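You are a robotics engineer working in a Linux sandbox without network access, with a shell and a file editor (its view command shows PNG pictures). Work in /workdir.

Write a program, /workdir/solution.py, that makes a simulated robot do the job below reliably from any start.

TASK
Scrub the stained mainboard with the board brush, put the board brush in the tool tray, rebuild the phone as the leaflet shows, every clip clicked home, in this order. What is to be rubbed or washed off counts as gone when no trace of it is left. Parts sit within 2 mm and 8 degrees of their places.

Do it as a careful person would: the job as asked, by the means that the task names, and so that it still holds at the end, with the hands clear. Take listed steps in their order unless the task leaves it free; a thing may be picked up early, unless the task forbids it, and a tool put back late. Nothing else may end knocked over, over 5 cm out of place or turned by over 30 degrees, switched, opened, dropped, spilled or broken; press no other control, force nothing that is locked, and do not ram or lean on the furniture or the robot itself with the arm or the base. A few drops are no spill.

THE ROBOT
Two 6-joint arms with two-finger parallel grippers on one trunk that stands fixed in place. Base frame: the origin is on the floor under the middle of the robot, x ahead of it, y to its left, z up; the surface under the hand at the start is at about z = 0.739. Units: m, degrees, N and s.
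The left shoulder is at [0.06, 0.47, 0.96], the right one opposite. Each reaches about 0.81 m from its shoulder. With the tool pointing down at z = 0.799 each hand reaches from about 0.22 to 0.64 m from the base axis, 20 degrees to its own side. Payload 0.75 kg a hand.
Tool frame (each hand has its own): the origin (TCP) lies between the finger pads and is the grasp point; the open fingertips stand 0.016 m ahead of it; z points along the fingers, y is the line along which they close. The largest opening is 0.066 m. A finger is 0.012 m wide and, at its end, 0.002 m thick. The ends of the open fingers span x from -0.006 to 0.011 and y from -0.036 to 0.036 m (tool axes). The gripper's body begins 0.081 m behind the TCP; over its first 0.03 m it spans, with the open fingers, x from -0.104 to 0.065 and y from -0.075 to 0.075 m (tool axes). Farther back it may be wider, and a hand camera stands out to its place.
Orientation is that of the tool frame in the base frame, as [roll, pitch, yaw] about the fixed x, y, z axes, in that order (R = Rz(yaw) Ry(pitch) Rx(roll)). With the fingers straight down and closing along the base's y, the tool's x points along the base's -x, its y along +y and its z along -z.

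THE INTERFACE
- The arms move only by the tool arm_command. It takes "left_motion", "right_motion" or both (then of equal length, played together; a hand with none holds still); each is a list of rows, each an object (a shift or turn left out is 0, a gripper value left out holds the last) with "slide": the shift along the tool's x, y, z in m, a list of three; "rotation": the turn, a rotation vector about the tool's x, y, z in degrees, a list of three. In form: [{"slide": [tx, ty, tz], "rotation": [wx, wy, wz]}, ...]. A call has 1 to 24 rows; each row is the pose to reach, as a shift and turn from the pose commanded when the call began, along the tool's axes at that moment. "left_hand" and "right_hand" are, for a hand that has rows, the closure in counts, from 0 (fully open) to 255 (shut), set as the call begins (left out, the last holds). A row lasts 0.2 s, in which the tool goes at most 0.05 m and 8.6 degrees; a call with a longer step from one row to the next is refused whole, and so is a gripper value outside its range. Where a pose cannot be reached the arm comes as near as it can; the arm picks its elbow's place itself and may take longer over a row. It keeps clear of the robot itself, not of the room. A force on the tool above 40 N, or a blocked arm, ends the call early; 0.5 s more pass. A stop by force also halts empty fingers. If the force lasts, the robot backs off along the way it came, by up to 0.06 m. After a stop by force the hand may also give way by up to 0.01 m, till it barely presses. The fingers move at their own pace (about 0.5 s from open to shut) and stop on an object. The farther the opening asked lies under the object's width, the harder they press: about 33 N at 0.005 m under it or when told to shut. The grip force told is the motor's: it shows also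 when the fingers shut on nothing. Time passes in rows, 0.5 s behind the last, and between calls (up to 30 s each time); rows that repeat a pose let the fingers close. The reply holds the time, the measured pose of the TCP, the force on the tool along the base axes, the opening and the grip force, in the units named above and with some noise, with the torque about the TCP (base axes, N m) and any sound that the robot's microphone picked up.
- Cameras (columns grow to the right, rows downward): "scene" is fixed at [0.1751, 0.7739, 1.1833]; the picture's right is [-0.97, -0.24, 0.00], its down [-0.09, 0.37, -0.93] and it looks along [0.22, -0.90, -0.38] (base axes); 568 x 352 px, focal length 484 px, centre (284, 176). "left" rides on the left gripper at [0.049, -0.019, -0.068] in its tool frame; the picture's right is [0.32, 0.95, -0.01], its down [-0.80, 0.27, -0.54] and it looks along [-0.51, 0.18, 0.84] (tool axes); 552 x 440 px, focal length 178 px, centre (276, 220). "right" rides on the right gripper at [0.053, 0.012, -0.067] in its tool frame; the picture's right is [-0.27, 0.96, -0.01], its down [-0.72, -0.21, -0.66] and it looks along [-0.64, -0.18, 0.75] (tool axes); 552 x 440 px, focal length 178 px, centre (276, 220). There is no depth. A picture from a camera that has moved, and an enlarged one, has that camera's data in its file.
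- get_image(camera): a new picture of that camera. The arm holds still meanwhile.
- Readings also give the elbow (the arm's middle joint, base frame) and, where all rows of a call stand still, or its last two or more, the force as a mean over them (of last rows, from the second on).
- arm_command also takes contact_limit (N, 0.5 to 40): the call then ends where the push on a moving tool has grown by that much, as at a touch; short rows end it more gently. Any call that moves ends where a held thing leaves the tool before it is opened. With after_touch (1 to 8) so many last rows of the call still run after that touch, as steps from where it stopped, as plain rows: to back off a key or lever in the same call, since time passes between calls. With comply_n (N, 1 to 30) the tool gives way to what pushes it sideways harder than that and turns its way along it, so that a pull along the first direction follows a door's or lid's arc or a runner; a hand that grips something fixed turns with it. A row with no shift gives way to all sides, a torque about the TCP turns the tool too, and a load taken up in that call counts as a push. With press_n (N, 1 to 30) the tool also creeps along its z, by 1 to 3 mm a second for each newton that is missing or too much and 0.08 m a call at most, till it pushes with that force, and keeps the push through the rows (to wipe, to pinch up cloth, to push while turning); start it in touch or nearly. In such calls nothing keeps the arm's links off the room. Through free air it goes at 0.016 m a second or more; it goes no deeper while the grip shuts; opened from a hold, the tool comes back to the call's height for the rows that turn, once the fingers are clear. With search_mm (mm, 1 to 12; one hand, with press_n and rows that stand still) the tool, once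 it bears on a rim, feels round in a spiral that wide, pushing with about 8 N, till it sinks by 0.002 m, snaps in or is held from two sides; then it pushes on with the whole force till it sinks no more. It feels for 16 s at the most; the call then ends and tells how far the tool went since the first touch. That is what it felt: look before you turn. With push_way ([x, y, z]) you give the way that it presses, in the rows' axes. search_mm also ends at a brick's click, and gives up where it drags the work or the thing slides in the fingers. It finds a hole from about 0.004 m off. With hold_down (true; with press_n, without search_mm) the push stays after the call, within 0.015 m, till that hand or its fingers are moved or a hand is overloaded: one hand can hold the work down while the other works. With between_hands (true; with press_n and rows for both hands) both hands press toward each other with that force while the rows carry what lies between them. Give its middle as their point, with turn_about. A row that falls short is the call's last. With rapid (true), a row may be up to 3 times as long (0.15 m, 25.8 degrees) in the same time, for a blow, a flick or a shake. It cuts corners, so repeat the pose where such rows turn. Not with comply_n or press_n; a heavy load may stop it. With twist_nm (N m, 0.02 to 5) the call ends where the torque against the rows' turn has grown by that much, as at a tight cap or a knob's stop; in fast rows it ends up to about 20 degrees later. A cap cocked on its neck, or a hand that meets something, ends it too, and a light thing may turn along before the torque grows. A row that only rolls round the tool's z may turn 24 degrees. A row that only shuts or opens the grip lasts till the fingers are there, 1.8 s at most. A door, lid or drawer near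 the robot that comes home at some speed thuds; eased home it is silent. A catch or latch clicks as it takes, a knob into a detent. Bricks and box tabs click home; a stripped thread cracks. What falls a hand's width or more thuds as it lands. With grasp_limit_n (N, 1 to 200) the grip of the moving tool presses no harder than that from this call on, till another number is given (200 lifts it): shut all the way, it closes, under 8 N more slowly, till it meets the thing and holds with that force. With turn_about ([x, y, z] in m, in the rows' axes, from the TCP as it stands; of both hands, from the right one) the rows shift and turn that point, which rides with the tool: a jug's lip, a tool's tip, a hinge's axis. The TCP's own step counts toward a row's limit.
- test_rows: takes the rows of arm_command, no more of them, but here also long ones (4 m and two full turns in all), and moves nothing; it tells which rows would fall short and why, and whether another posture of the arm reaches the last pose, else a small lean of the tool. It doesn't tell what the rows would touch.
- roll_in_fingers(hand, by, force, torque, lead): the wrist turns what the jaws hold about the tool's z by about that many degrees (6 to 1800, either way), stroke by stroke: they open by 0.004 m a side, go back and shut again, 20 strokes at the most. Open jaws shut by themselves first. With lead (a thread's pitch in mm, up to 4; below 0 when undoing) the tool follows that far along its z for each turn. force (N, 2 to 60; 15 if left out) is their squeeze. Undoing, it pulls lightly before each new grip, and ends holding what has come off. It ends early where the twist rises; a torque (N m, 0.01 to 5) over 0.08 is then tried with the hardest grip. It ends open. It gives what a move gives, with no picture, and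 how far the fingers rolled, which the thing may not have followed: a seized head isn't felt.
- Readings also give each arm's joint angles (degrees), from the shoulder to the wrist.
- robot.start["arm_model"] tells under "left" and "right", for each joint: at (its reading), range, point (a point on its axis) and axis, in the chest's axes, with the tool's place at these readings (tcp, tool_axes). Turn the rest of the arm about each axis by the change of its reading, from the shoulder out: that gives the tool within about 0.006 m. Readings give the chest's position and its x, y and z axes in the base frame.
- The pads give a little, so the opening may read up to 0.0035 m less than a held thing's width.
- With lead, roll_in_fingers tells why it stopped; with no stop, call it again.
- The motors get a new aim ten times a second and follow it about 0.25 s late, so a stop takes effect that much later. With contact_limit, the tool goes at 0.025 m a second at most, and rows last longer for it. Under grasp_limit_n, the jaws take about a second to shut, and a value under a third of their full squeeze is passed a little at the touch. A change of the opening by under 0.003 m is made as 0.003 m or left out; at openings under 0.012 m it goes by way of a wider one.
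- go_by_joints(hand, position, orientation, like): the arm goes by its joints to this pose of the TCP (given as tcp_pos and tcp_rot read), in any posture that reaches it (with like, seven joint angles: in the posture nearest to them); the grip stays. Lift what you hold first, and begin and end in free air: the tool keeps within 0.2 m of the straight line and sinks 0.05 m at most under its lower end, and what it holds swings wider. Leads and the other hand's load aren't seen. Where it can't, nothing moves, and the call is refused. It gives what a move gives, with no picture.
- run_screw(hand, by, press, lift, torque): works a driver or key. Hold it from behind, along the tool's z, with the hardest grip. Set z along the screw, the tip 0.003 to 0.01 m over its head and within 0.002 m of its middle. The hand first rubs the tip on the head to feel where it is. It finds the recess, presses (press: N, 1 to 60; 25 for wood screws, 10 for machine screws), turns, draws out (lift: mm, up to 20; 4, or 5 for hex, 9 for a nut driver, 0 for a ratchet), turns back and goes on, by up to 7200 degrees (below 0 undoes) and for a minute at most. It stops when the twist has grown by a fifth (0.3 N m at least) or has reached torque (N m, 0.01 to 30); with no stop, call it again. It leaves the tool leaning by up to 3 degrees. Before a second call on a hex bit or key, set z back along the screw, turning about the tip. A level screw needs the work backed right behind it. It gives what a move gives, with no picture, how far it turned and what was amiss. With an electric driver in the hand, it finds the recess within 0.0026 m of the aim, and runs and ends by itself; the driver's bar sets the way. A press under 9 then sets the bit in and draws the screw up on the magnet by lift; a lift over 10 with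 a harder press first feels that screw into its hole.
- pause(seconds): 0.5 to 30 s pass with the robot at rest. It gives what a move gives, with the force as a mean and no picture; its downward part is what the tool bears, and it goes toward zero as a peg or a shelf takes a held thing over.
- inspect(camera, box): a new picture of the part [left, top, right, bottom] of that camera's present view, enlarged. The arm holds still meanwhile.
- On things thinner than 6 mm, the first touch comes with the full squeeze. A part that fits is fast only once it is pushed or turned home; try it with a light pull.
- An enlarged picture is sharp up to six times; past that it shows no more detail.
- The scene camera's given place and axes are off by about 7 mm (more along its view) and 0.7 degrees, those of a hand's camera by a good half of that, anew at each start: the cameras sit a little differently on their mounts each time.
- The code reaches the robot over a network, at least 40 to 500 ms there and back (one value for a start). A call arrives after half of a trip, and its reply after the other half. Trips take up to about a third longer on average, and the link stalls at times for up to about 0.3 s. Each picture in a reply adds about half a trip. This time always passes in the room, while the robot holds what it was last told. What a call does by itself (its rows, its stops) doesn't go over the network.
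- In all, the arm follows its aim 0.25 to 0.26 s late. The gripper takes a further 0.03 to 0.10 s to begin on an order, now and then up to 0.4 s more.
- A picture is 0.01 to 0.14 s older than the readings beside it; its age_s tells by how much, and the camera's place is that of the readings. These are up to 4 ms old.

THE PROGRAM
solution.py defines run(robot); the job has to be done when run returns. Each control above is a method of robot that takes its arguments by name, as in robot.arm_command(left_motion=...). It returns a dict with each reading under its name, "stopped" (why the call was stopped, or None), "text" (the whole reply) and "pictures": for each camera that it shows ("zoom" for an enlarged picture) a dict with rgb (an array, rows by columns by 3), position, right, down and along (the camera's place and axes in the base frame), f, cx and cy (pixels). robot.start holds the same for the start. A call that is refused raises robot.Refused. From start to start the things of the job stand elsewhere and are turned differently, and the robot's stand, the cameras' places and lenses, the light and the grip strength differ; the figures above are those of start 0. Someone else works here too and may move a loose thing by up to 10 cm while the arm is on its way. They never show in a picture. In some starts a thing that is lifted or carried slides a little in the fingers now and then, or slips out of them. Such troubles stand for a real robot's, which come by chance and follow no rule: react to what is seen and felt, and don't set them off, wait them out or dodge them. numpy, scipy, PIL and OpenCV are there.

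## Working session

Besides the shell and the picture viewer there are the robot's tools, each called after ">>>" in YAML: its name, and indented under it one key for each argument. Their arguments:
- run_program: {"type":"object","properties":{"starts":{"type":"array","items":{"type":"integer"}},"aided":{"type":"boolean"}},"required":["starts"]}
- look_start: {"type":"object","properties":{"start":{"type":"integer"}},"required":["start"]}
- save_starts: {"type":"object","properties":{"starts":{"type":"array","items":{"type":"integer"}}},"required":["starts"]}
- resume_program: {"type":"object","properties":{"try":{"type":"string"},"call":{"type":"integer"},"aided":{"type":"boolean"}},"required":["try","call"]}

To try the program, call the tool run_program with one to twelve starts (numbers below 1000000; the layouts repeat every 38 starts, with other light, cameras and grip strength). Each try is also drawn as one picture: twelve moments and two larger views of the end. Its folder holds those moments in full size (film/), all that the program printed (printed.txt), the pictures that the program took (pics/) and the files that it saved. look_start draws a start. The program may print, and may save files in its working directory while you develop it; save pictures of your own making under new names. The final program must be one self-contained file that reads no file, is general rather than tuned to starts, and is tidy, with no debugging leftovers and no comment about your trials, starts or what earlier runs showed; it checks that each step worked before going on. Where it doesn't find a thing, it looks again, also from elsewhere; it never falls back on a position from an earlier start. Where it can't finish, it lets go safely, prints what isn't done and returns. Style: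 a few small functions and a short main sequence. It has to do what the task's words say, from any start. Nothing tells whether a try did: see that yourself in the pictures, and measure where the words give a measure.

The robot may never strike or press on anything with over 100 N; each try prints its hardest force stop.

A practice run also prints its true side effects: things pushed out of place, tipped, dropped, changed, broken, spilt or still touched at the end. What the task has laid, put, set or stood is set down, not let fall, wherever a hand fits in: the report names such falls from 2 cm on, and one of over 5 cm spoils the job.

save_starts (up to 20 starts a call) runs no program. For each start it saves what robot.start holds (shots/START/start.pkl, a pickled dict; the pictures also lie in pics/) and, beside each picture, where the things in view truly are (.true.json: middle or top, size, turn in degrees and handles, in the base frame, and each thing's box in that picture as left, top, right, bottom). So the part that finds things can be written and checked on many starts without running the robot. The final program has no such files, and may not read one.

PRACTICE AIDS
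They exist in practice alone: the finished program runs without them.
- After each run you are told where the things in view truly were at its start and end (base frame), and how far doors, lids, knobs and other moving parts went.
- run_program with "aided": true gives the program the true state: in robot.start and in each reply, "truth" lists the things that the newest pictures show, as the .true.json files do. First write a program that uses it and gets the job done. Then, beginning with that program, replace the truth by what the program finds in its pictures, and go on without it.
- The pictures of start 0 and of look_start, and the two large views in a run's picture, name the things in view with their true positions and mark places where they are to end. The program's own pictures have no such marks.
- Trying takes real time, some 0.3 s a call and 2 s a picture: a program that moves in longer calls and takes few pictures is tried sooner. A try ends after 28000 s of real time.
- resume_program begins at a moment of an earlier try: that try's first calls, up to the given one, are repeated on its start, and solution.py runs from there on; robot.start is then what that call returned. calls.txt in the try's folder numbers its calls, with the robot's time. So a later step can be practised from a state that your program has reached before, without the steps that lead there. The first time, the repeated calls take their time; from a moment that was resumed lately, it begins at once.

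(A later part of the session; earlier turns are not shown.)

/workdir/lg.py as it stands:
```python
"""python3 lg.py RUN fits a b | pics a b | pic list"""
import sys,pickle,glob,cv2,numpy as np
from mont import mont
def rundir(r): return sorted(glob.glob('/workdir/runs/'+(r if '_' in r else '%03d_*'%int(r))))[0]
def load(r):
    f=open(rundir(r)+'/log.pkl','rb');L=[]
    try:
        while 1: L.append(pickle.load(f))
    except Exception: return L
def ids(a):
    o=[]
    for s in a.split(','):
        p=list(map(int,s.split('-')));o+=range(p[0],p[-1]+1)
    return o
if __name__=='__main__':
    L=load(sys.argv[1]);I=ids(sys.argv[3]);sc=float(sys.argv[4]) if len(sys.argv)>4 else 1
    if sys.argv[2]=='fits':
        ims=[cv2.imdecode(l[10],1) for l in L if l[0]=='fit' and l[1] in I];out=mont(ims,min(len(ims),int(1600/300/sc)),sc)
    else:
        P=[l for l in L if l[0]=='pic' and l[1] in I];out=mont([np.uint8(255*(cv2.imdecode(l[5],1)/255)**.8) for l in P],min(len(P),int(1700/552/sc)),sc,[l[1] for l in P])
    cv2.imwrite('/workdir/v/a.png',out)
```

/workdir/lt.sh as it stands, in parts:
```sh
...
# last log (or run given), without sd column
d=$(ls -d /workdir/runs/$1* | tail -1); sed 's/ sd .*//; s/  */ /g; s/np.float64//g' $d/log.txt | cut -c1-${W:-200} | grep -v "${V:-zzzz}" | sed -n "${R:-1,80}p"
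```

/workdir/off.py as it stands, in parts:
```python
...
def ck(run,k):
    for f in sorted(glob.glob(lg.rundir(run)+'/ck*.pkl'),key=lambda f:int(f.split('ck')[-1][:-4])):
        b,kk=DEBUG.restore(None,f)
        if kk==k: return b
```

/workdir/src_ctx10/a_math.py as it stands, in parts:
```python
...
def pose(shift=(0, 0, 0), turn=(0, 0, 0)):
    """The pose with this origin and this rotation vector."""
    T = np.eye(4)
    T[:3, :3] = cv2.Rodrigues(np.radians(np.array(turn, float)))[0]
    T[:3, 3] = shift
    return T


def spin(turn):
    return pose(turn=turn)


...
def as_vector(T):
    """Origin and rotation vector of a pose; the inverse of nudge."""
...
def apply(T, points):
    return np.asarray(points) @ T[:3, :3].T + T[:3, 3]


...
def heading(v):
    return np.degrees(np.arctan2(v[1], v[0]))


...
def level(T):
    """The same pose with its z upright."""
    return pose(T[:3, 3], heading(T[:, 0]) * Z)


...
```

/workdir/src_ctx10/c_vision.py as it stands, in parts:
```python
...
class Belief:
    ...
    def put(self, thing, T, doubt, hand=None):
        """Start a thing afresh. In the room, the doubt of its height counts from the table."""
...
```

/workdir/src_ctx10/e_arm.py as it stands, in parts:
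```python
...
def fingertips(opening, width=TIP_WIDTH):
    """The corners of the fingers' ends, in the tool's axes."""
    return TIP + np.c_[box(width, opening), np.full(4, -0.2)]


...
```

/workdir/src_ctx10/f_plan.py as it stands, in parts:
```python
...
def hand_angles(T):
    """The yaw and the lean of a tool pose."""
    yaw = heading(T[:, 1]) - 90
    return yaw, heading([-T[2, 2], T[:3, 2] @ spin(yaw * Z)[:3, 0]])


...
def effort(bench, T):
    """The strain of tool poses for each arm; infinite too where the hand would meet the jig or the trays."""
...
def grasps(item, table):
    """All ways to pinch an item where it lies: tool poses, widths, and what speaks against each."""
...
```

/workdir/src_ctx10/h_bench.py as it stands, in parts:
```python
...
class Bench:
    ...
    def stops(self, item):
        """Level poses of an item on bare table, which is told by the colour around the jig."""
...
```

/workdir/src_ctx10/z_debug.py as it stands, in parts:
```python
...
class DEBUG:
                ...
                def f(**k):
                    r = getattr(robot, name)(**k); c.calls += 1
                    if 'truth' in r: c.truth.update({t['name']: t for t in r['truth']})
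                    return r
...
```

```bash
cd /workdir && cat > /tmp/p2.py <<'E'
import sys;sys.path.insert(0,'/workdir')
from off import *
def show(run,a,b):
    p0=None
    for l in lg.load(run):
        if l[0]=='move' and a<=l[1]<=b:
            _,n,side,cmd,q,F,T,t,M,o,sq=l
            if p0 is None: p0=T
            tips=apply(T,fingertips(o,0)[1:3])-apply(p0,fingertips(o,0)[1:3]);u=spin(hand_angles(p0)[0]*Z)[:3,:3]
            print(n,'%.1f'%t,np.round(tips@u,1).ravel(),'yaw %.1f'%hand_angles(T)[0],'dz %.2f'%np.diff(apply(T,fingertips(o,0)[1:3])[:,2])[0],'F',np.round(F@u),'M',np.round(np.array(M)@u,2),'o %.1f'%o)
show('040_start86',3051,3057);show('040_start86',3084,3089);print();show('040_start87',2814,2820)
E
python3 /tmp/p2.py; grep -h 'MISFIT.*bezel\|snap\|pop\|press' runs/038_start35/log.txt | tail -14 | sed 's/  */ /g' | cut -c1-150
```

```text
3051 3698.8 [0. 0. 0. 0. 0. 0.] yaw 54.6 dz 0.01 F [-4.  0.  6.] M [0.1  0.21 0.05] o 16.8
3052 3699.8 [ 0.1 -0.  -0.   0.1 -0.  -0. ] yaw 54.6 dz 0.01 F [-4.  1.  6.] M [ 0.04 -0.07 -0.04] o 16.8
3053 3700.7 [ 0.1 -0.1 -0.3  0.1 -0.1 -0.3] yaw 54.7 dz 0.03 F [ 2.  0. 11.] M [ 0.02 -0.13  0.02] o 16.8
3054 3701.7 [-0.3 -0.2 -1.6 -0.3 -0.2 -1.6] yaw 54.6 dz 0.03 F [ 2. -1. 15.] M [ 0.1  -0.11  0.  ] o 16.8
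3055 3702.7 [-0.4 -0.1 -1.6 -0.4 -0.1 -1.6] yaw 54.6 dz -0.00 F [-10.   0.  21.] M [ 0.07 -0.34  0.01] o 16.8
3056 3703.6 [-0.6 -0.1 -1.1 -0.6 -0.1 -1. ] yaw 54.6 dz 0.01 F [12. -2. -0.] M [0.04 0.21 0.03] o 16.8
3057 3705.2 [-1.4  0.6 10.4 -1.4  0.6 10.4] yaw 54.7 dz -0.03 F [ 3. -0. -5.] M [-0.06 -0.13 -0.01] o 16.8
3084 3743.9 [0. 0. 0. 0. 0. 0.] yaw 43.9 dz -0.11 F [-5.  1.  6.] M [ 0.05  0.22 -0.04] o 16.8
3085 3744.9 [ 0.3 -0.1 -0.1  0.4 -0.1 -0. ] yaw 43.9 dz -0.08 F [-14.  -1.   6.] M [-0.01 -0.17  0.01] o 16.8
3086 3745.8 [-1.3  1.  -0.1  1.1  1.2  0.5] yaw 52.1 dz 0.43 F [-6. -0.  4.] M [ 0.01 -0.16 -0.1 ] o 17.0
3087 3746.6 [-2.8  1.7 -0.4  0.2  2.   0.2] yaw 54.2 dz 0.49 F [-11.  -1.   6.] M [ 0.02 -0.16 -0.09] o 17.0
3088 3748.2 [-3.3  2.1 11.1 -0.3  2.4 11.7] yaw 54.3 dz 0.44 F [ 4. -0. -6.] M [-0.06 -0.09 -0.07] o 17.0
3089 3753.4 [-26.5  -1.8  26.9  33.8  78.9  49.4] yaw -212.3 dz 22.07 F [-8.  0. -1.] M [-0.   -0.12 -0.1 ] o 65.9

2814 3659.7 [0. 0. 0. 0. 0. 0.] yaw -38.0 dz 0.15 F [-11.   1.   6.] M [0.14 0.11 0.01] o 16.0
2815 3660.8 [ 0.5 -0.2 -0.   0.5 -0.2  0. ] yaw -38.0 dz 0.16 F [-4. -0.  7.] M [0.11 0.04 0.  ] o 16.0
2816 3661.9 [ 0.8 -0.3 -0.5  0.8 -0.3 -0.5] yaw -38.0 dz 0.17 F [ 4.  0. 13.] M [0.06 0.2  0.03] o 16.0
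2817 3663.0 [ 0.3  0.3 -1.3  0.3  0.3 -1.2] yaw -37.8 dz 0.21 F [-8.  1. 16.] M [ 0.13 -0.13  0.03] o 16.0
2818 3664.1 [ 0.4  0.4 -1.4  0.4  0.4 -1.3] yaw -37.8 dz 0.20 F [-6.  1. 21.] M [ 0.1  -0.06  0.02] o 16.0
2819 3665.2 [ 0.3 -0.1 -1.1  0.4 -0.1 -1. ] yaw -37.9 dz 0.20 F [ 2.  1. -1.] M [-0.   -0.06 -0.02] o 16.0
2820 3666.8 [ 1.7 -1.1 14.   1.8 -1.1 14.1] yaw -37.7 dz 0.28 F [-0.  1. -6.] M [ 0.05 -0.14  0.04] o 16.0
[1798 2461s] press board shield (-11, -25) [15. 12.] [-0.97 -0.52 0.85] [-1.75 -0.89 0.41] 2:0.9/6 7:0.7/10 12:0.7/12 17:0.6/17 22:0.3/23 27:0.4/28
[1822 2491s] press board shield (11, -25) [45. 12.] [-1.01 0.05 1. ] [-1.09 -0.38 0.81] 2:1.0/4 7:0.8/9 12:0.7/11 17:0.8/14 22:0.8/19 27:0.7/24 32:0.8
[1842 2516s] press board shield (-11, 9) [ 45. -12.] [-1.59 -1.18 0.91] [-1.31 -0.77 0.6 ] 2:0.9/6 7:0.8/10 12:0.6/17 17:0.6/22 22:0.6/28
[1927 2624s] TEXT ['heard: snap']
[1934 2632s] press fingerprint sensor (0, 0) [45. 12.] [ 0.38 -0.76 1.55] [ 0.1 -1.72 0.58] 2:1.8/5 7:0.7/9CLICK (array([-36. , 0.3, 8. , 179. ]), 'ti
[2096 2837s] TEXT ['heard: snap']
[2099 2840s] press back cover (0, 0) [45. 12.] [-1.19 -1.37 -0.11] [-1.68 -2.29 -1.39] 2:-0.1/4 7:-0.3/7 12:-0.4/13 17:-0.6/17 22:-1.5/18CLICK (array(
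[2128 2884s] press back cover (60, 25) [ 30. -12.] [-2.01 -1.66 -0.91] [-1.18 -1.09 -1.44] 2:-0.9/5 7:-1.2/11 12:-1.4/16 17:-1.3/23 22:-1.4/27
[2150 2911s] press back cover (-60, -25) [ 45. -12.] [-1.18 -0.9 -0.14] [-0.66 -0.1 -1. ] 2:-0.1/4 7:-0.7/11 12:-1.0/16 17:-1.0/20 22:-1.1/25 27:-1.0/
[2171 2936s] press back cover (60, -25) [ 30. -12.] [-0.3 -0.28 -0.5 ] [ 0.48 0.19 -1.18] 2:-0.6/6 7:-0.9/10 12:-1.0/15 17:-1.1/21 22:-1.2/27
[2196 2967s] press back cover (-30, 28) [45. 12.] [-0.22 -0.47 -0.5 ] [-0.87 -1.31 -0.43] 2:-0.6/7 7:-0.5/9 12:-0.6/12 17:-0.6/14 22:-0.6/20 27:-0.5/2
[2316 3113s] press camera bezel (0, 0) [-270. -12.] [-0.13 -0.72 -1.84] [-0.68 -0.1 -3.28] 2:-2.0/5 7:-2.9/11 12:-3.1/16 17:-3.3/23 22:-3.3/27
[2338 3142s] TEXT ['heard: snap']
[2339 3142s] press camera bezel (13, 0) [44. 12.] [-0.15 0.06 0.41] [-0.49 -0.81 -0.95] 2:0.1/4 7:-0.7/10 12:-0.8/12 17:-0.8/16 22:-0.9/20 27:-0.5/25 
```

```bash
cd /workdir
cat > /tmp/p3.py <<'E'
import sys;sys.path.insert(0,'/workdir')
from off import *
ims=[]
for s,xy,yaw in ((112,(606.8,-189.7),83),(80,(659.5,-249.1),-92)):
    b=ck('040_start%d'%s,15);it=b.parts[12];it.clutter=lambda p:0;it.misses=[]
    b.belief.put(it,pose([*xy,b.belief.table+17],yaw*Z),np.ones(6));b.arm.load=it
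    goals=[b.phone.pose@s for s in it.seats];stops=b.stops(it)
    starts,widths,against=grasps(it,b.belief.table)
    ends=np.array([*goals,*stops])[:,None]@inv(level(it.pose))@starts
    e0,e1=effort(b,starts),effort(b,ends)
    print(np.round(as_vector(b.phone.pose)),len(stops),'start',e0.min(1),'goal',e1[:,0].min(1))
    for a in (0,1):
        print(' start ok',[(int(hand_angles(G)[0]),int(round(hand_angles(G)[1]))) for G in starts[e0[a]<6]][::2]);print(' goal ok',[(int(hand_angles(G)[0]),int(round(hand_angles(G)[1]))) for G in ends[0][e1[a,0]<6]][::2])
    print(' stops x',sorted(set(np.round(stops[:,0,3]))),'y',sorted(set(stops[:,1,3])),'yaw',sorted(set(int(round(heading(T[:,0]))) for T in stops)))
    ims.append(cv2.imread(sorted(glob.glob('/workdir/runs/040_start%d/room*'%s),key=lambda f:int(f.split('room')[-1][:-4]))[-2]))
cv2.imwrite('/workdir/v/a.png',cv2.resize(np.hstack(ims),None,fx=2,fy=2))
E
python3 /tmp/p3.py 2>&1 | sed 's/np.float64//g' | cut -c1-330
```

```text
[ 469.   64.  766.    0.    0. -105.] 0 start [ inf 0.08] goal [0.01 2.23]
 start ok []
 goal ok [(74, -40), (-105, -30), (-105, -25), (-105, -20), (-105, -15), (-105, -10), (-105, -5), (-105, 0), (-105, 5), (-105, 10), (-105, 15), (-105, 20), (-105, 25), (-105, 30), (-105, 35), (-105, 45), (-195, -40), (-195, -30), (-195, -20), (-15, -10), (-15, -5), (-15, 0), (-15, 5), (-15, 10), (-15, 15), (-15, 20), (-15, 30), 
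 start ok [(-96, -40), (-96, -30), (-96, -20), (-96, -10), (83, 0), (83, 5), (83, 15), (83, 25), (83, 35), (83, 45), (-187, -40), (-187, -30), (-187, -20), (-187, -10), (-187, 0), (-187, 5), (-7, 10), (-7, 20), (-7, 30), (-7, 40), (-7, 50)]
 goal ok [(-105, -40), (74, 45)]
 stops x [] y [] yaw []
[ 544.    7.  759.   -0.   -0. -111.] 0 start [ inf 0.88] goal [0.47 3.26]
 start ok []
 goal ok [(-201, -40), (-201, -30), (-201, -20), (-21, 20), (-21, 30), (-21, 40), (-21, 50)]
 start ok [(-182, -40), (-182, -30), (-182, -20), (-2, 30), (-2, 40), (-2, 50)]
 goal ok [(68, 45)]
 stops x [] y [] yaw []
```

View /workdir/v/a.png

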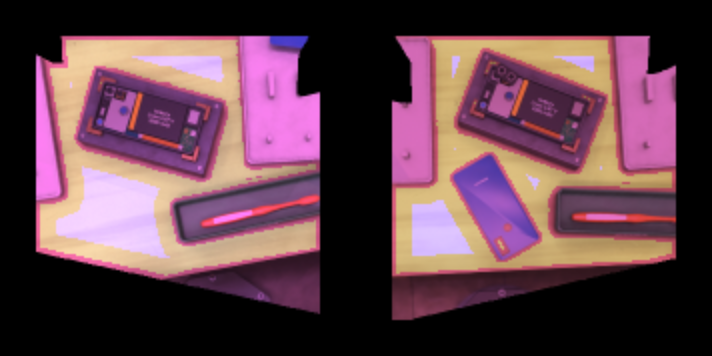

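```bash
cd /workdir; wc src/*.py
```

```text
   128    615   4236 src/a_math.py
   227   1738  12632 src/b_shapes.py
   420   2993  23125 src/c_vision.py
    70    488   3481 src/d_parts.py
   303   1869  15850 src/e_arm.py
   172   1305   9203 src/f_plan.py
   252   1547  11914 src/g_hand.py
   206   1283  11183 src/h_bench.py
   200   1021   8656 src/i_job.py
   160   1072   8409 src/z_debug.py
  2138  13931 108689 total
```

```bash
cd /workdir; cat src/a_math.py src/b_shapes.py src/d_parts.py
```

```text
from collections import namedtuple
from contextlib import suppress
from itertools import product
from operator import itemgetter

import cv2
import numpy as np
from numpy.linalg import inv, norm
from scipy import fft
from scipy.ndimage import gaussian_filter1d
from scipy.spatial.transform import Rotation

# ---------------------------------------------------------------- geometry
# Lengths are in mm, angles in degrees, poses are 4 x 4 matrices.

X, Y, Z = np.eye(3)
first = itemgetter(0)


def pose(shift=(0, 0, 0), turn=(0, 0, 0)):
    """The pose with this origin and this rotation vector."""
    T = np.eye(4)
    T[:3, :3] = cv2.Rodrigues(np.radians(np.array(turn, float)))[0]
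    T[:3, 3] = shift
    return T


def spin(turn):
    return pose(turn=turn)


def nudge(x):
    return pose(x[:3], x[3:6])


def as_vector(T):
    """Origin and rotation vector of a pose; the inverse of nudge."""
    R = T[:3, :3]
    w = np.array([R[2, 1] - R[1, 2], R[0, 2] - R[2, 0], R[1, 0] - R[0, 1]]) / 2
    if np.trace(R) < 0:
        return np.r_[T[:3, 3], Rotation.from_matrix(R).as_rotvec(degrees=True)]
    angle = np.arctan2(norm(w), (np.trace(R) - 1) / 2)
    return np.concatenate([T[:3, 3], np.degrees(w / np.sinc(angle / np.pi))])


def apply(T, points):
    return np.asarray(points) @ T[:3, :3].T + T[:3, 3]


def unit(v):
    return v / np.maximum(norm(v, axis=-1, keepdims=True), 1e-9)


def heading(v):
    return np.degrees(np.arctan2(v[1], v[0]))


def wrap(angle, period=360):
    return (angle + period / 2) % period - period / 2


def tilt(T):
    return np.degrees(np.arccos(np.clip(T[2, 2], -1, 1)))


def level(T):
    """The same pose with its z upright."""
    return pose(T[:3, 3], heading(T[:, 0]) * Z)


def raised(T, height):
    return pose(height * Z) @ T


def between(A, B, t):
    """The pose at the fraction t of the straight way from A to B."""
    return A @ nudge(t * as_vector(inv(A) @ B))


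def adjoint(T):
    """Turns a small motion in the axes of T into the same motion in the outer axes."""
    A = np.zeros((6, 6))
    A[:3, :3] = A[3:, 3:] = T[:3, :3]
    A[:3, 3:] = np.radians(np.cross(T[:3, 3], T[:3, :3].T).T)
    return A


# -------------------------------------------------------------- kinematics

SHOULDER = {"left": np.array([60., 470, 960]), "right": np.array([60., -470, 960])}
MIRROR = {"left": np.array([-1, 1, 1, -1, 1, -1]), "right": np.ones(6)}
AXES = np.array([Z, Y, Y, X, Y, X])
HAND_LENGTH, CROOK = 199.75, 59.55
LINKS = [pose(), pose([CROOK, 0, 300], -90 * Y), pose(300 * X), pose(), pose(), pose(HAND_LENGTH * X, 90 * Y)]


def chain(side, q):
    """The frames of the six joints and of the tool."""
    frames = [pose(SHOULDER[side])]
    for angle, axis, link in zip(q * MIRROR[side], AXES, LINKS):
        frames.append(frames[-1] @ spin(angle * axis) @ link)
    return frames


def forward(side, q):
    return chain(side, q)[-1]


def jacobian(side, q):
    """The tool's motion, in its own axes, for one degree of each joint."""
    frames = np.array(chain(side, q))
    frames = inv(frames[-1]) @ frames[:-1]
    axes = np.einsum("jab,jb->ja", frames[:, :3, :3], AXES * MIRROR[side][:, None])
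    return np.c_[np.radians(np.cross(frames[:, :3, 3], axes)), axes].T


def inverse(side, T):
    """The joint angles for a tool pose, or for many, with the elbow up and the wrist bent down."""
    upper, crook = np.hypot(300, CROOK), np.arctan2(CROOK, 300)
    x, y, z = np.moveaxis(T[..., :3, 3] - HAND_LENGTH * T[..., :3, 2] - SHOULDER[side], -1, 0)
    span, waist = np.sqrt(x * x + y * y + z * z), np.arctan2(y, x)
    lift = np.arccos(z / span) - np.arccos(np.minimum(1, (span ** 2 + CROOK ** 2) / (2 * upper * span))) - crook
    elbow = np.arccos(np.clip((span ** 2 - upper ** 2 - 300 ** 2) / (600 * upper), -1, 1)) + crook
    x, y, z = np.moveaxis(T[..., :3, :3], (-2, -1), (0, 1))
    x, y = x * np.cos(waist) + y * np.sin(waist), y * np.cos(waist) - x * np.sin(waist)
    x, z = x * np.sin(lift + elbow) + z * np.cos(lift + elbow), z * np.sin(lift + elbow) - x * np.cos(lift + elbow)
    bends = np.arctan2(y[2], -z[2]), np.arccos(np.clip(x[2], -1, 1)), np.arctan2(x[1], -x[0])
    return np.degrees(np.stack([waist, lift, elbow, *bends], -1)) * MIRROR[side]


# ------------------------------------------------------------------ shapes
# A thing is a list of prisms: (outline, or outline and holes; foot; top; colour).
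# A foot of None is a flat face, a colour of None is shiny metal.

def rect(x0, x1, y0, y1, radius=0):
    if not radius:
        return np.array([[x1, y1], [x0, y1], [x0, y0], [x1, y0]], float)
    a = np.radians(np.arange(4)[:, None] * 90 + np.linspace(0, 90, 5))
    centres = rect(x0 + radius, x1 - radius, y0 + radius, y1 - radius)
    return (centres[:, None] + radius * np.stack([np.cos(a), np.sin(a)], -1)).reshape(-1, 2)


def box(length, width, x=0, y=0, radius=0):
    return rect(x - length / 2, x + length / 2, y - width / 2, y + width / 2, radius)


def disc(diameter, x=0, y=0):
    a = np.arange(32) * np.pi / 16
    return np.stack([x + diameter / 2 * np.cos(a), y + diameter / 2 * np.sin(a)], -1)


def polygon(*numbers):
    return np.array(numbers, float).reshape(-1, 2)


def rings(outline):
    return outline if isinstance(outline, list) else [outline]


def moved(prisms, T):
    return [([ring @ T[:2, :2].T + T[:2, 3] for ring in rings(outline)], None if foot is None else foot + T[2, 3],
             top + T[2, 3], colour) for outline, foot, top, colour in prisms]


class Shape:
    """Points along the edges of some prisms, and a height map that tells which of them an eye sees."""
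    CELL = 0.07

    def __init__(self, prisms):
        self.prisms = prisms = sorted(prisms, key=lambda prism: prism[2])
        extent = np.ptp(np.concatenate([rings(prism[0])[0] for prism in prisms]), axis=0).max()
        self.step = np.clip(extent / 60, 0.5, 1.5)
        traces = [self.trace(ring, foot, top) for outline, foot, top, _ in prisms for ring in rings(outline)]
        self.points, self.ways = np.hsplit(np.concatenate(traces), 2)
        self.low, self.high = self.points.min(0), self.points.max(0)
        self.labels = np.zeros(self.cell(self.high + 1).astype(int)[::-1], np.uint8)
        for label, prism in enumerate(prisms, 1):
            cv2.fillPoly(self.labels, [np.int32(self.cell(ring) * 16) for ring in rings(prism[0])], label, shift=4)
        self.tops = np.array([-1e3] + [prism[2] for prism in prisms])
        self.colours = np.log(12 + np.array([np.full(3, np.nan if c is None else c, float)
                                             for c in [None] + [prism[3] for prism in prisms]]))
        self.face = np.median(self.tops[self.labels[::4, ::4][self.labels[::4, ::4] > 0]])
        self.radius = norm(self.points - self.face * Z, axis=1).max()
        self.hull = np.r_[self.points[::3], self.points[::3] * [1, 1, 0]]

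    def trace(self, ring, foot, top):
        """Rows of point and direction along the edges of one wall."""
        sides = np.roll(ring, -1, 0) - ring
        ends, ways = np.cumsum(norm(sides, axis=1)), unit(sides)
        along = np.arange(self.step / 2, ends[-1], self.step)
        i = np.searchsorted(ends, along)
        flat = ring[i] + sides[i] + ways[i] * (along - ends[i])[:, None]
        rows = [np.c_[flat, np.full(len(i), z), ways[i], np.zeros(len(i))] for z in (top, foot) if z is not None]
        if foot is not None:
            rows += [[[*corner, z, *Z]] for corner in ring[(ways * np.roll(ways, 1, 0)).sum(1) < 0.5]
                     for z in np.arange(foot + self.step, top - self.step / 2, self.step)]
        return np.concatenate(rows)

    def cell(self, points):
        return (points[..., :2] - self.low[:2] + 1) / self.CELL

    def label(self, points):
        i = (self.cell(points) + 0.5).astype(int)
        rows, columns = self.labels.shape
        return self.labels[i[..., 1].clip(0, rows - 1), i[..., 0].clip(0, columns - 1)]

    def clearance(self, points, margin):
        """How far the lowest of these points is above the shape, were they this far off to any side."""
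        tops = np.max([self.tops[self.label(points[..., :2] + shift)] for shift in disc(2 * margin)[::4]], 0)
        return (points[..., 2] - tops).min(-1)

    def corners(self, least=5):
        low, high = np.minimum(self.low, -least), np.maximum(self.high, least)
        return np.c_[rect(low[0], high[0], low[1], high[1]), np.zeros(4)]

    def cast(self, eye, points):
        """For the rays through these points: the prism hit, whether on its side, and how far before the point."""
        axis = np.argmax(abs(eye) * [1, 1, max(2, self.radius / 4)])
        levels = np.arange(self.low[axis] - 0.25, self.high[axis] + 0.5, 0.25)
        levels = np.union1d(levels, self.tops[1:] if axis == 2 else [])[::-1 if eye[axis] > 0 else 1]
        rays, rows = unit(points - eye), np.arange(len(points))
        depth = (levels - points[:, [axis]]) / rays[:, [axis]]
        samples = points[:, None] + rays[:, None] * depth[..., None]
        labels, z = self.label(samples), samples[..., 2]
        hit = (self.low[2] < z + 1e-4) & (z - 1e-4 < self.tops[labels])
        k = hit.argmax(1)
        label, before = np.where(hit.any(1), labels[rows, k], 0), z[rows, k - 1]
        side = (self.low[2] < before + 1e-4) & (before - 1e-4 < self.tops[label])
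        return np.where(before + 1e-4 < self.low[2], label > 0, label), side, np.where(label > 0, -depth[rows, k], -1e3)

    def edges(self, eye):
        """The edge points that the eye sees, their directions and the change of colour across them."""
        across = 0.17 * unit(np.cross(self.points - eye, self.ways))
        (a, side_a, near_a), (b, side_b, near_b) = (self.cast(eye, self.points + s * across) for s in (-1, 1))
        distinct = np.where(side_a & side_b, abs(near_a - near_b) > 1, (a != b) | (side_a != side_b))
        seen = distinct & (abs(np.maximum(near_a, near_b)) < 0.8) & (np.minimum(near_a, near_b) < 0.2)
        return self.points[seen], self.ways[seen], (self.colours[b] - self.colours[a])[seen]

    def drawing(self, cell, background, attitude):
        """Its colours and its area from above when it is turned so, with the middle of its face in the middle."""
        n = int(self.radius / cell) + 4
        steps = (np.arange(-3 * n, 3 * n) + 0.5) * cell / 3
        points = (np.stack(np.meshgrid(steps, steps), -1) @ attitude[:2, :3] + self.face * Z).reshape(-1, 3)
        label, side = self.cast(1e4 * attitude[2, :3], points)[:2] if tilt(attitude) else (self.label(points), False)
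        palette = np.c_[np.exp(self.colours), np.ones(len(self.colours))]
        palette[np.isnan(palette[:, 0]), :3] = 0.8 * background
        palette[0, :3], palette[0, 3] = background, 0
        fine = np.float32(palette)[label]
        fine[side] *= [0.7, 0.7, 0.7, 1]
        return cv2.resize(fine.reshape(6 * n, 6 * n, 4), (2 * n, 2 * n), interpolation=cv2.INTER_AREA)


TIP = np.array([3.2, 0, 17.0])      # the middle of the shut fingers' end, in the tool's axes
TIP_WIDTH = 11.6                    # as far as touching goes
BLADE_END = TIP + [[5, 1.6, 0], [5, 0, 0], [-5, 0, 0], [-5, 1.6, 0]]
BLADE_TAPER = np.array([[.202, .437, -1], [.123, .089, -1], [-.328, .086, -1], [-.25, .437, -1]])


class Fingers:
    """The outline of the two finger blades at one opening."""
    step, radius = 1.0, np.inf

    def __init__(self, opening):
        self.opening = opening

    def blades(self, length):
        corners = np.r_[BLADE_END, BLADE_END + length * BLADE_TAPER] + self.opening / 2 * Y
        return [corners, corners * [1, -1, 1]]

    def outline(self):
        """Points all round the ends of the blades."""
        rims = np.array([blade[4:] for length in range(0, 12) for blade in self.blades(length)])
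        return np.linspace(rims, np.roll(rims, 1, 1), 6).reshape(-1, 3)

    def edges(self, eye):
        points, ways = [], []
        for corners in self.blades(16):
            for a, b in corners[[[0, 4], [0, 1], [1, 5], [1, 2], [2, 6]]]:
                side = (corners - eye) @ unit(np.cross(a - eye, b - a))
                if side.min() > -0.05 or side.max() < 0.05:
                    for along in np.arange(0.8, norm(b - a) - 0.6, self.step):
                        points.append(a + along * unit(b - a))
                        ways.append(-np.sign(side.sum()) * unit(b - a))
        return np.array(points), np.array(ways), np.ones((len(points), 3))


# --------------------------------------------------------------- the phone
# Each part's axes are those of the phone once it is in: x from the cameras to the charging port.

BLACK, DARK, GREY, PLATE, TRAY_WHITE, WHITE = 25, 48, 130, 170, 215, 245
TEAL, GREEN, BLUE = (35, 85, 105), (40, 110, 65), (55, 90, 170)
GOLD, ORANGE, COPPER = (190, 160, 60), (210, 125, 55), (170, 115, 55)
FLOOR = 3.4         # the inside of the frame, over the top of the jig
JIG, POST, TRAY = 20.0, 13.0, 4.0   # heights over the table

JIG_TOP = [(box(193.3, 109.3, radius=1), None, -0.1, 70)] + [prism for corner in rect(-1, 1, -1, 1) for prism in (
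    (disc(5.9, 89, 47) * corner, None, 0.9, PLATE),
    (polygon(61, 36, 77, 36, 77, 20, 82, 20, 82, 41, 61, 41) * corner, -0.1, 6.5, COPPER))]

FRAME = (
    [(box(147, 65, radius=3.5), None, FLOOR, GREY), ([box(152, 70, radius=6), box(147, 65, radius=3.5)], None, 8.8, DARK),
     (rect(-52, -32, -22, 6), None, FLOOR + .02, ORANGE),
     (rect(-20, 46, -19, -9), None, FLOOR + .02, WHITE), (rect(-20, 46, 17, 27), None, FLOOR + .02, WHITE)]
    + [([box(length + 2, width + 2, x, y), box(length, width, x, y)], FLOOR, FLOOR + 1.8, 35)
       for length, width, x, y in ((14, 14, -63.5, 22), (12, 12, -48, 22), (9, 9, -67, 6.5),
                                   (8.5, 15, -67, -8), (11, 11, -67, -24))]
    + [(rect(*rib), FLOOR, FLOOR + 2.4, 35)
       for rib in ((-60.3, -59.3, -32.5, 12.8), (-25.55, -24.55, -25, 32.5), (51, 52, -25, 32.5),
                   (-25, 51, -25, -24), (52, 73.5, 3.5, 4.5))])


def camera(width, body, barrel, height, lens, colour):
    return [(box(width, width), 0, body, colour), (disc(barrel), body, height, DARK),
            (disc(lens), None, height + .02, 36)]


def capped(outline, height, colour, cap, cap_colour):
    return [(outline, 0, height, colour), (cap, None, height + .02, cap_colour)]


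PRISMS = {
    "selfie camera": camera(7.85, 2.6, 5.9, 4.8, 3.7, DARK),
    "coin motor": capped(disc(9.8), 3.6, None, disc(7.6), BLUE),
    "earpiece": capped(box(7.4, 13.8, radius=.5), 3.5, DARK, box(4.45, 10.05), PLATE),
    "wide camera": camera(10.75, 4.4, 8.75, 6.3, 5.15, GOLD),
    "main camera": camera(12.7, 4.5, 10.3, 6.6, 6.15, None),
    "stained mainboard": [
        (polygon(3.65, 32.2, -10.45, 32.2, -10.45, 13.3, -29.35, 13.3, -29.35, -32.2, 29.35, -32.2, 29.35, -25.2,
                 3.65, -25.2), None, 2.1, TEAL),
        (box(10.5, 15, -3.6, 22.4), None, 3.3, PLATE), (box(12.8, 12.8, -19.7, -22.2), None, 3.3, PLATE),
        (box(11.85, 3.95, -20.2, 9), None, 3.15, GOLD), (box(5.5, 4.75, 25.05, -28.7), 2.1, 3.3, DARK)],
    "loudspeaker": capped(box(20, 26.6, radius=3), 4.45, DARK, box(13.1, 18.1), PLATE),
    "charging board": [
        (box(19.85, 34.85, radius=3), None, 2, GREEN), (box(5.05, 6, -5.5, 10.95), None, 2.9, GOLD),
        (box(6.1, 4.6, -5.5, -13.75), 2, 2.85, DARK), (box(7.4, 8.6, 6.05, 10.5, 1), 2, 3.5, PLATE)],
    "flat battery": capped(box(74.6, 55.4, radius=.5), 4.9, DARK, rect(-37.3, -30.45, -27.7, 27.7), GOLD),
    "link ribbon": [(box(54.3, 6), None, 1.35, ORANGE)] + [(box(5.9, 6, x), 0, 1.55, None) for x in (-30.1, 30.1)],
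    "board shield": [
        (polygon(16.2, 29.85, 2.6, 29.85, 2.6, 12.95, -16.2, 12.95, -16.2, -29.85, 16.2, -29.85), 0, 1, WHITE),
        ([disc(13.95, 6.3), disc(12.55, 6.3)], None, 1.3, DARK)]
    + [(box(2, .55, x, y), None, 1.3, DARK) for x, y in ((12.9, 26.9), (12.9, -26.9), (-12.7, -26.9), (-12.7, 10))],
    "fingerprint sensor": capped(disc(11.4), 1.7, None, disc(10.05), BLUE),
    "back cover": [([box(150.6, 69.6, radius=6), rect(-69.95, -41.1, 14.8, 28.9, 1), disc(13, -35.4)],
                    None, 1.6, BLUE)],
    "camera bezel": [(box(33.95, 19, radius=4), 0.2, 1.65, DARK)]
    + [prism for x in (-8, 8) for prism in ((disc(11.2, x), None, 2, PLATE), (disc(8.25, x), None, 2.1, BLACK))],
}

PRISMS["board brush"] = [(np.r_[side, side[::-1] * [1, -1]], None, top, ORANGE) for side, top in (
    (polygon(89.4, 1.5, 88, 3.3, 85, 4.8, 78, 5.8, 70, 5.8, 63, 5, 59, 3.1, 50, 3, 35, 3.4), 13.5),
    (polygon(35, 3.4, 20, 4.5, 12, 5.8, 4, 6.6, -12, 5.8, -30, 6.7), 10.6),
    (polygon(-30, 6.7, -47, 7.3, -60, 7.1, -75, 6.4, -85, 5, -89.3, 2.2), 7.6))] + [
    (rect(-70.5, -11, -4.2, 4.2, 1), None, 13, WHITE)]
BRISTLES = pose(75 * X, -3 * Y)     # their ends, in the brush's axes
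BOARD_MIDDLE = np.array([-12.5, -8.5, 3.1])


class Item(Thing):
    """A thing to be carried.

    grips: middle, direction and width of the places to pinch it, and what speaks against each;
    waist: at what height it is pinched; depth: how far under that the fingertips reach.
    """

    def __init__(self, name, fold, grips, waist, depth):
        super().__init__(name, Shape(PRISMS[name]), fold)
        self.grips, self.waist, self.depth = grips, waist, depth
        self.small, self.thin = self.shape.radius < 12, self.shape.face < 2.5
        self.clutter, self.misses = None, []
        self.loose = name in ("wide camera", "main camera")


class Part(Item):
    """A part of the phone, with its place in the frame.

    button: the point of it that is pressed; span: how far apart the fingertips stand there, along its x and y.
    """

    def __init__(self, name, seat, *description, button, span=(0, 0), clip=True):
        super().__init__(name, *description)
        self.seats = [pose(seat, 360 * k / self.fold * Z) for k in range(self.fold)]
        self.button, self.span, self.clip = button, span, clip
        self.laid, self.stuck, self.clicks_before = False, False, None

    def nearest_seat(self, T):
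        return max(self.seats, key=lambda seat: seat[:, 0] @ T[:, 0])


def across(length, width):
    return [(0, 0, 0, width, 0), (0, 0, 90, length, 0)]


def square(width):
    return across(width, width) + [(0, 0, yaw, 1.4 * width, 3) for yaw in (45, 135)]


def around(diameter):
    return [(0, 0, yaw, diameter, 0) for yaw in range(0, 180, 15)]


HEAD_GRIP, HANDLE_GRIPS = [(75, 0, 0, 10.2, 0)], [(x, 0, 0, 13, abs(x + 15) / 60) for x in (-55, -15, 10, 45)]


def phone_parts():
    """The parts in the order of the leaflet."""
    return [
        Part("selfie camera", (-67, 6.5, FLOOR), 4, square(7.85), 2.1, 1.1, button=4.2 * Z),
        Part("coin motor", (-67, -24, FLOOR), 24, around(9.8), 2.5, 1.2, button=3.1 * Z, clip=False),
        Part("earpiece", (-67, -8, FLOOR), 2, across(7.4, 13.8), 2.5, 1.2, button=3 * Z, clip=False),
        Part("wide camera", (-48, 22, FLOOR), 4, square(10.75), 3.2, 1.5, button=5.8 * Z),
        Part("main camera", (-63.5, 22, FLOOR), 4, square(12.7), 3.2, 1.5, button=5.9 * Z),
        Part("stained mainboard", (-29.65, 0, FLOOR), 1, [(-12.85, -7, 90, 33, 0), (-20, -9.45, 0, 45.5, 4)], 1.5, 3,
             button=(-13, -4, 2.75), span=(18, 16), clip=False),
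        Part("loudspeaker", (62.7, 18.4, FLOOR), 2, across(20, 26.6), 2.8, 1.5, button=3.8 * Z, span=(10, 12)),
        Part("charging board", (62.8, -14.3, FLOOR), 1, across(19.85, 34.85), 1.3, 1.1,
             button=(0, -2, 2.3), span=(10, 9), clip=False),
        Part("flat battery", (13.25, 4.1, FLOOR), 1, [(x, 0, 0, 55.2, (x / 20) ** 2) for x in (0, -14, 14, -28, 28)], 3, 1.6,
             button=4.4 * Z, span=(40, 40), clip=False),
        Part("link ribbon", (25.8, -28.3, FLOOR + 2.8), 2, [(0, 0, 0, 6, 0)], 0.9, 1.4, button=1.8 * Z),
        Part("board shield", (-42.3, 0, FLOOR + 3.8), 1, [(0, -5, 90, 32.4, 0), (-7, -8.45, 0, 42.8, 4)], 0.5, 1.1,
             button=(0.5, -2, 0.6), span=(16, 16)),
        Part("fingerprint sensor", (-36, 0, FLOOR + 4.7), 24, around(11.6), 1.1, 0.9, button=1.6 * Z),
        Part("back cover", (0, 0, 8.6), 1, [(-53, -10, 0, 49.4, 0), (-58.6, 0, 90, 33.4, 0.5)], 1.1, 2.9,
             button=0.8 * Z, span=(30, 30)),
        Part("camera bezel", (-55.6, 21.9, 10.4), 2, across(33.9, 19), 1.1, 1, button=1.2 * Z, span=(27.4, 12))]
```

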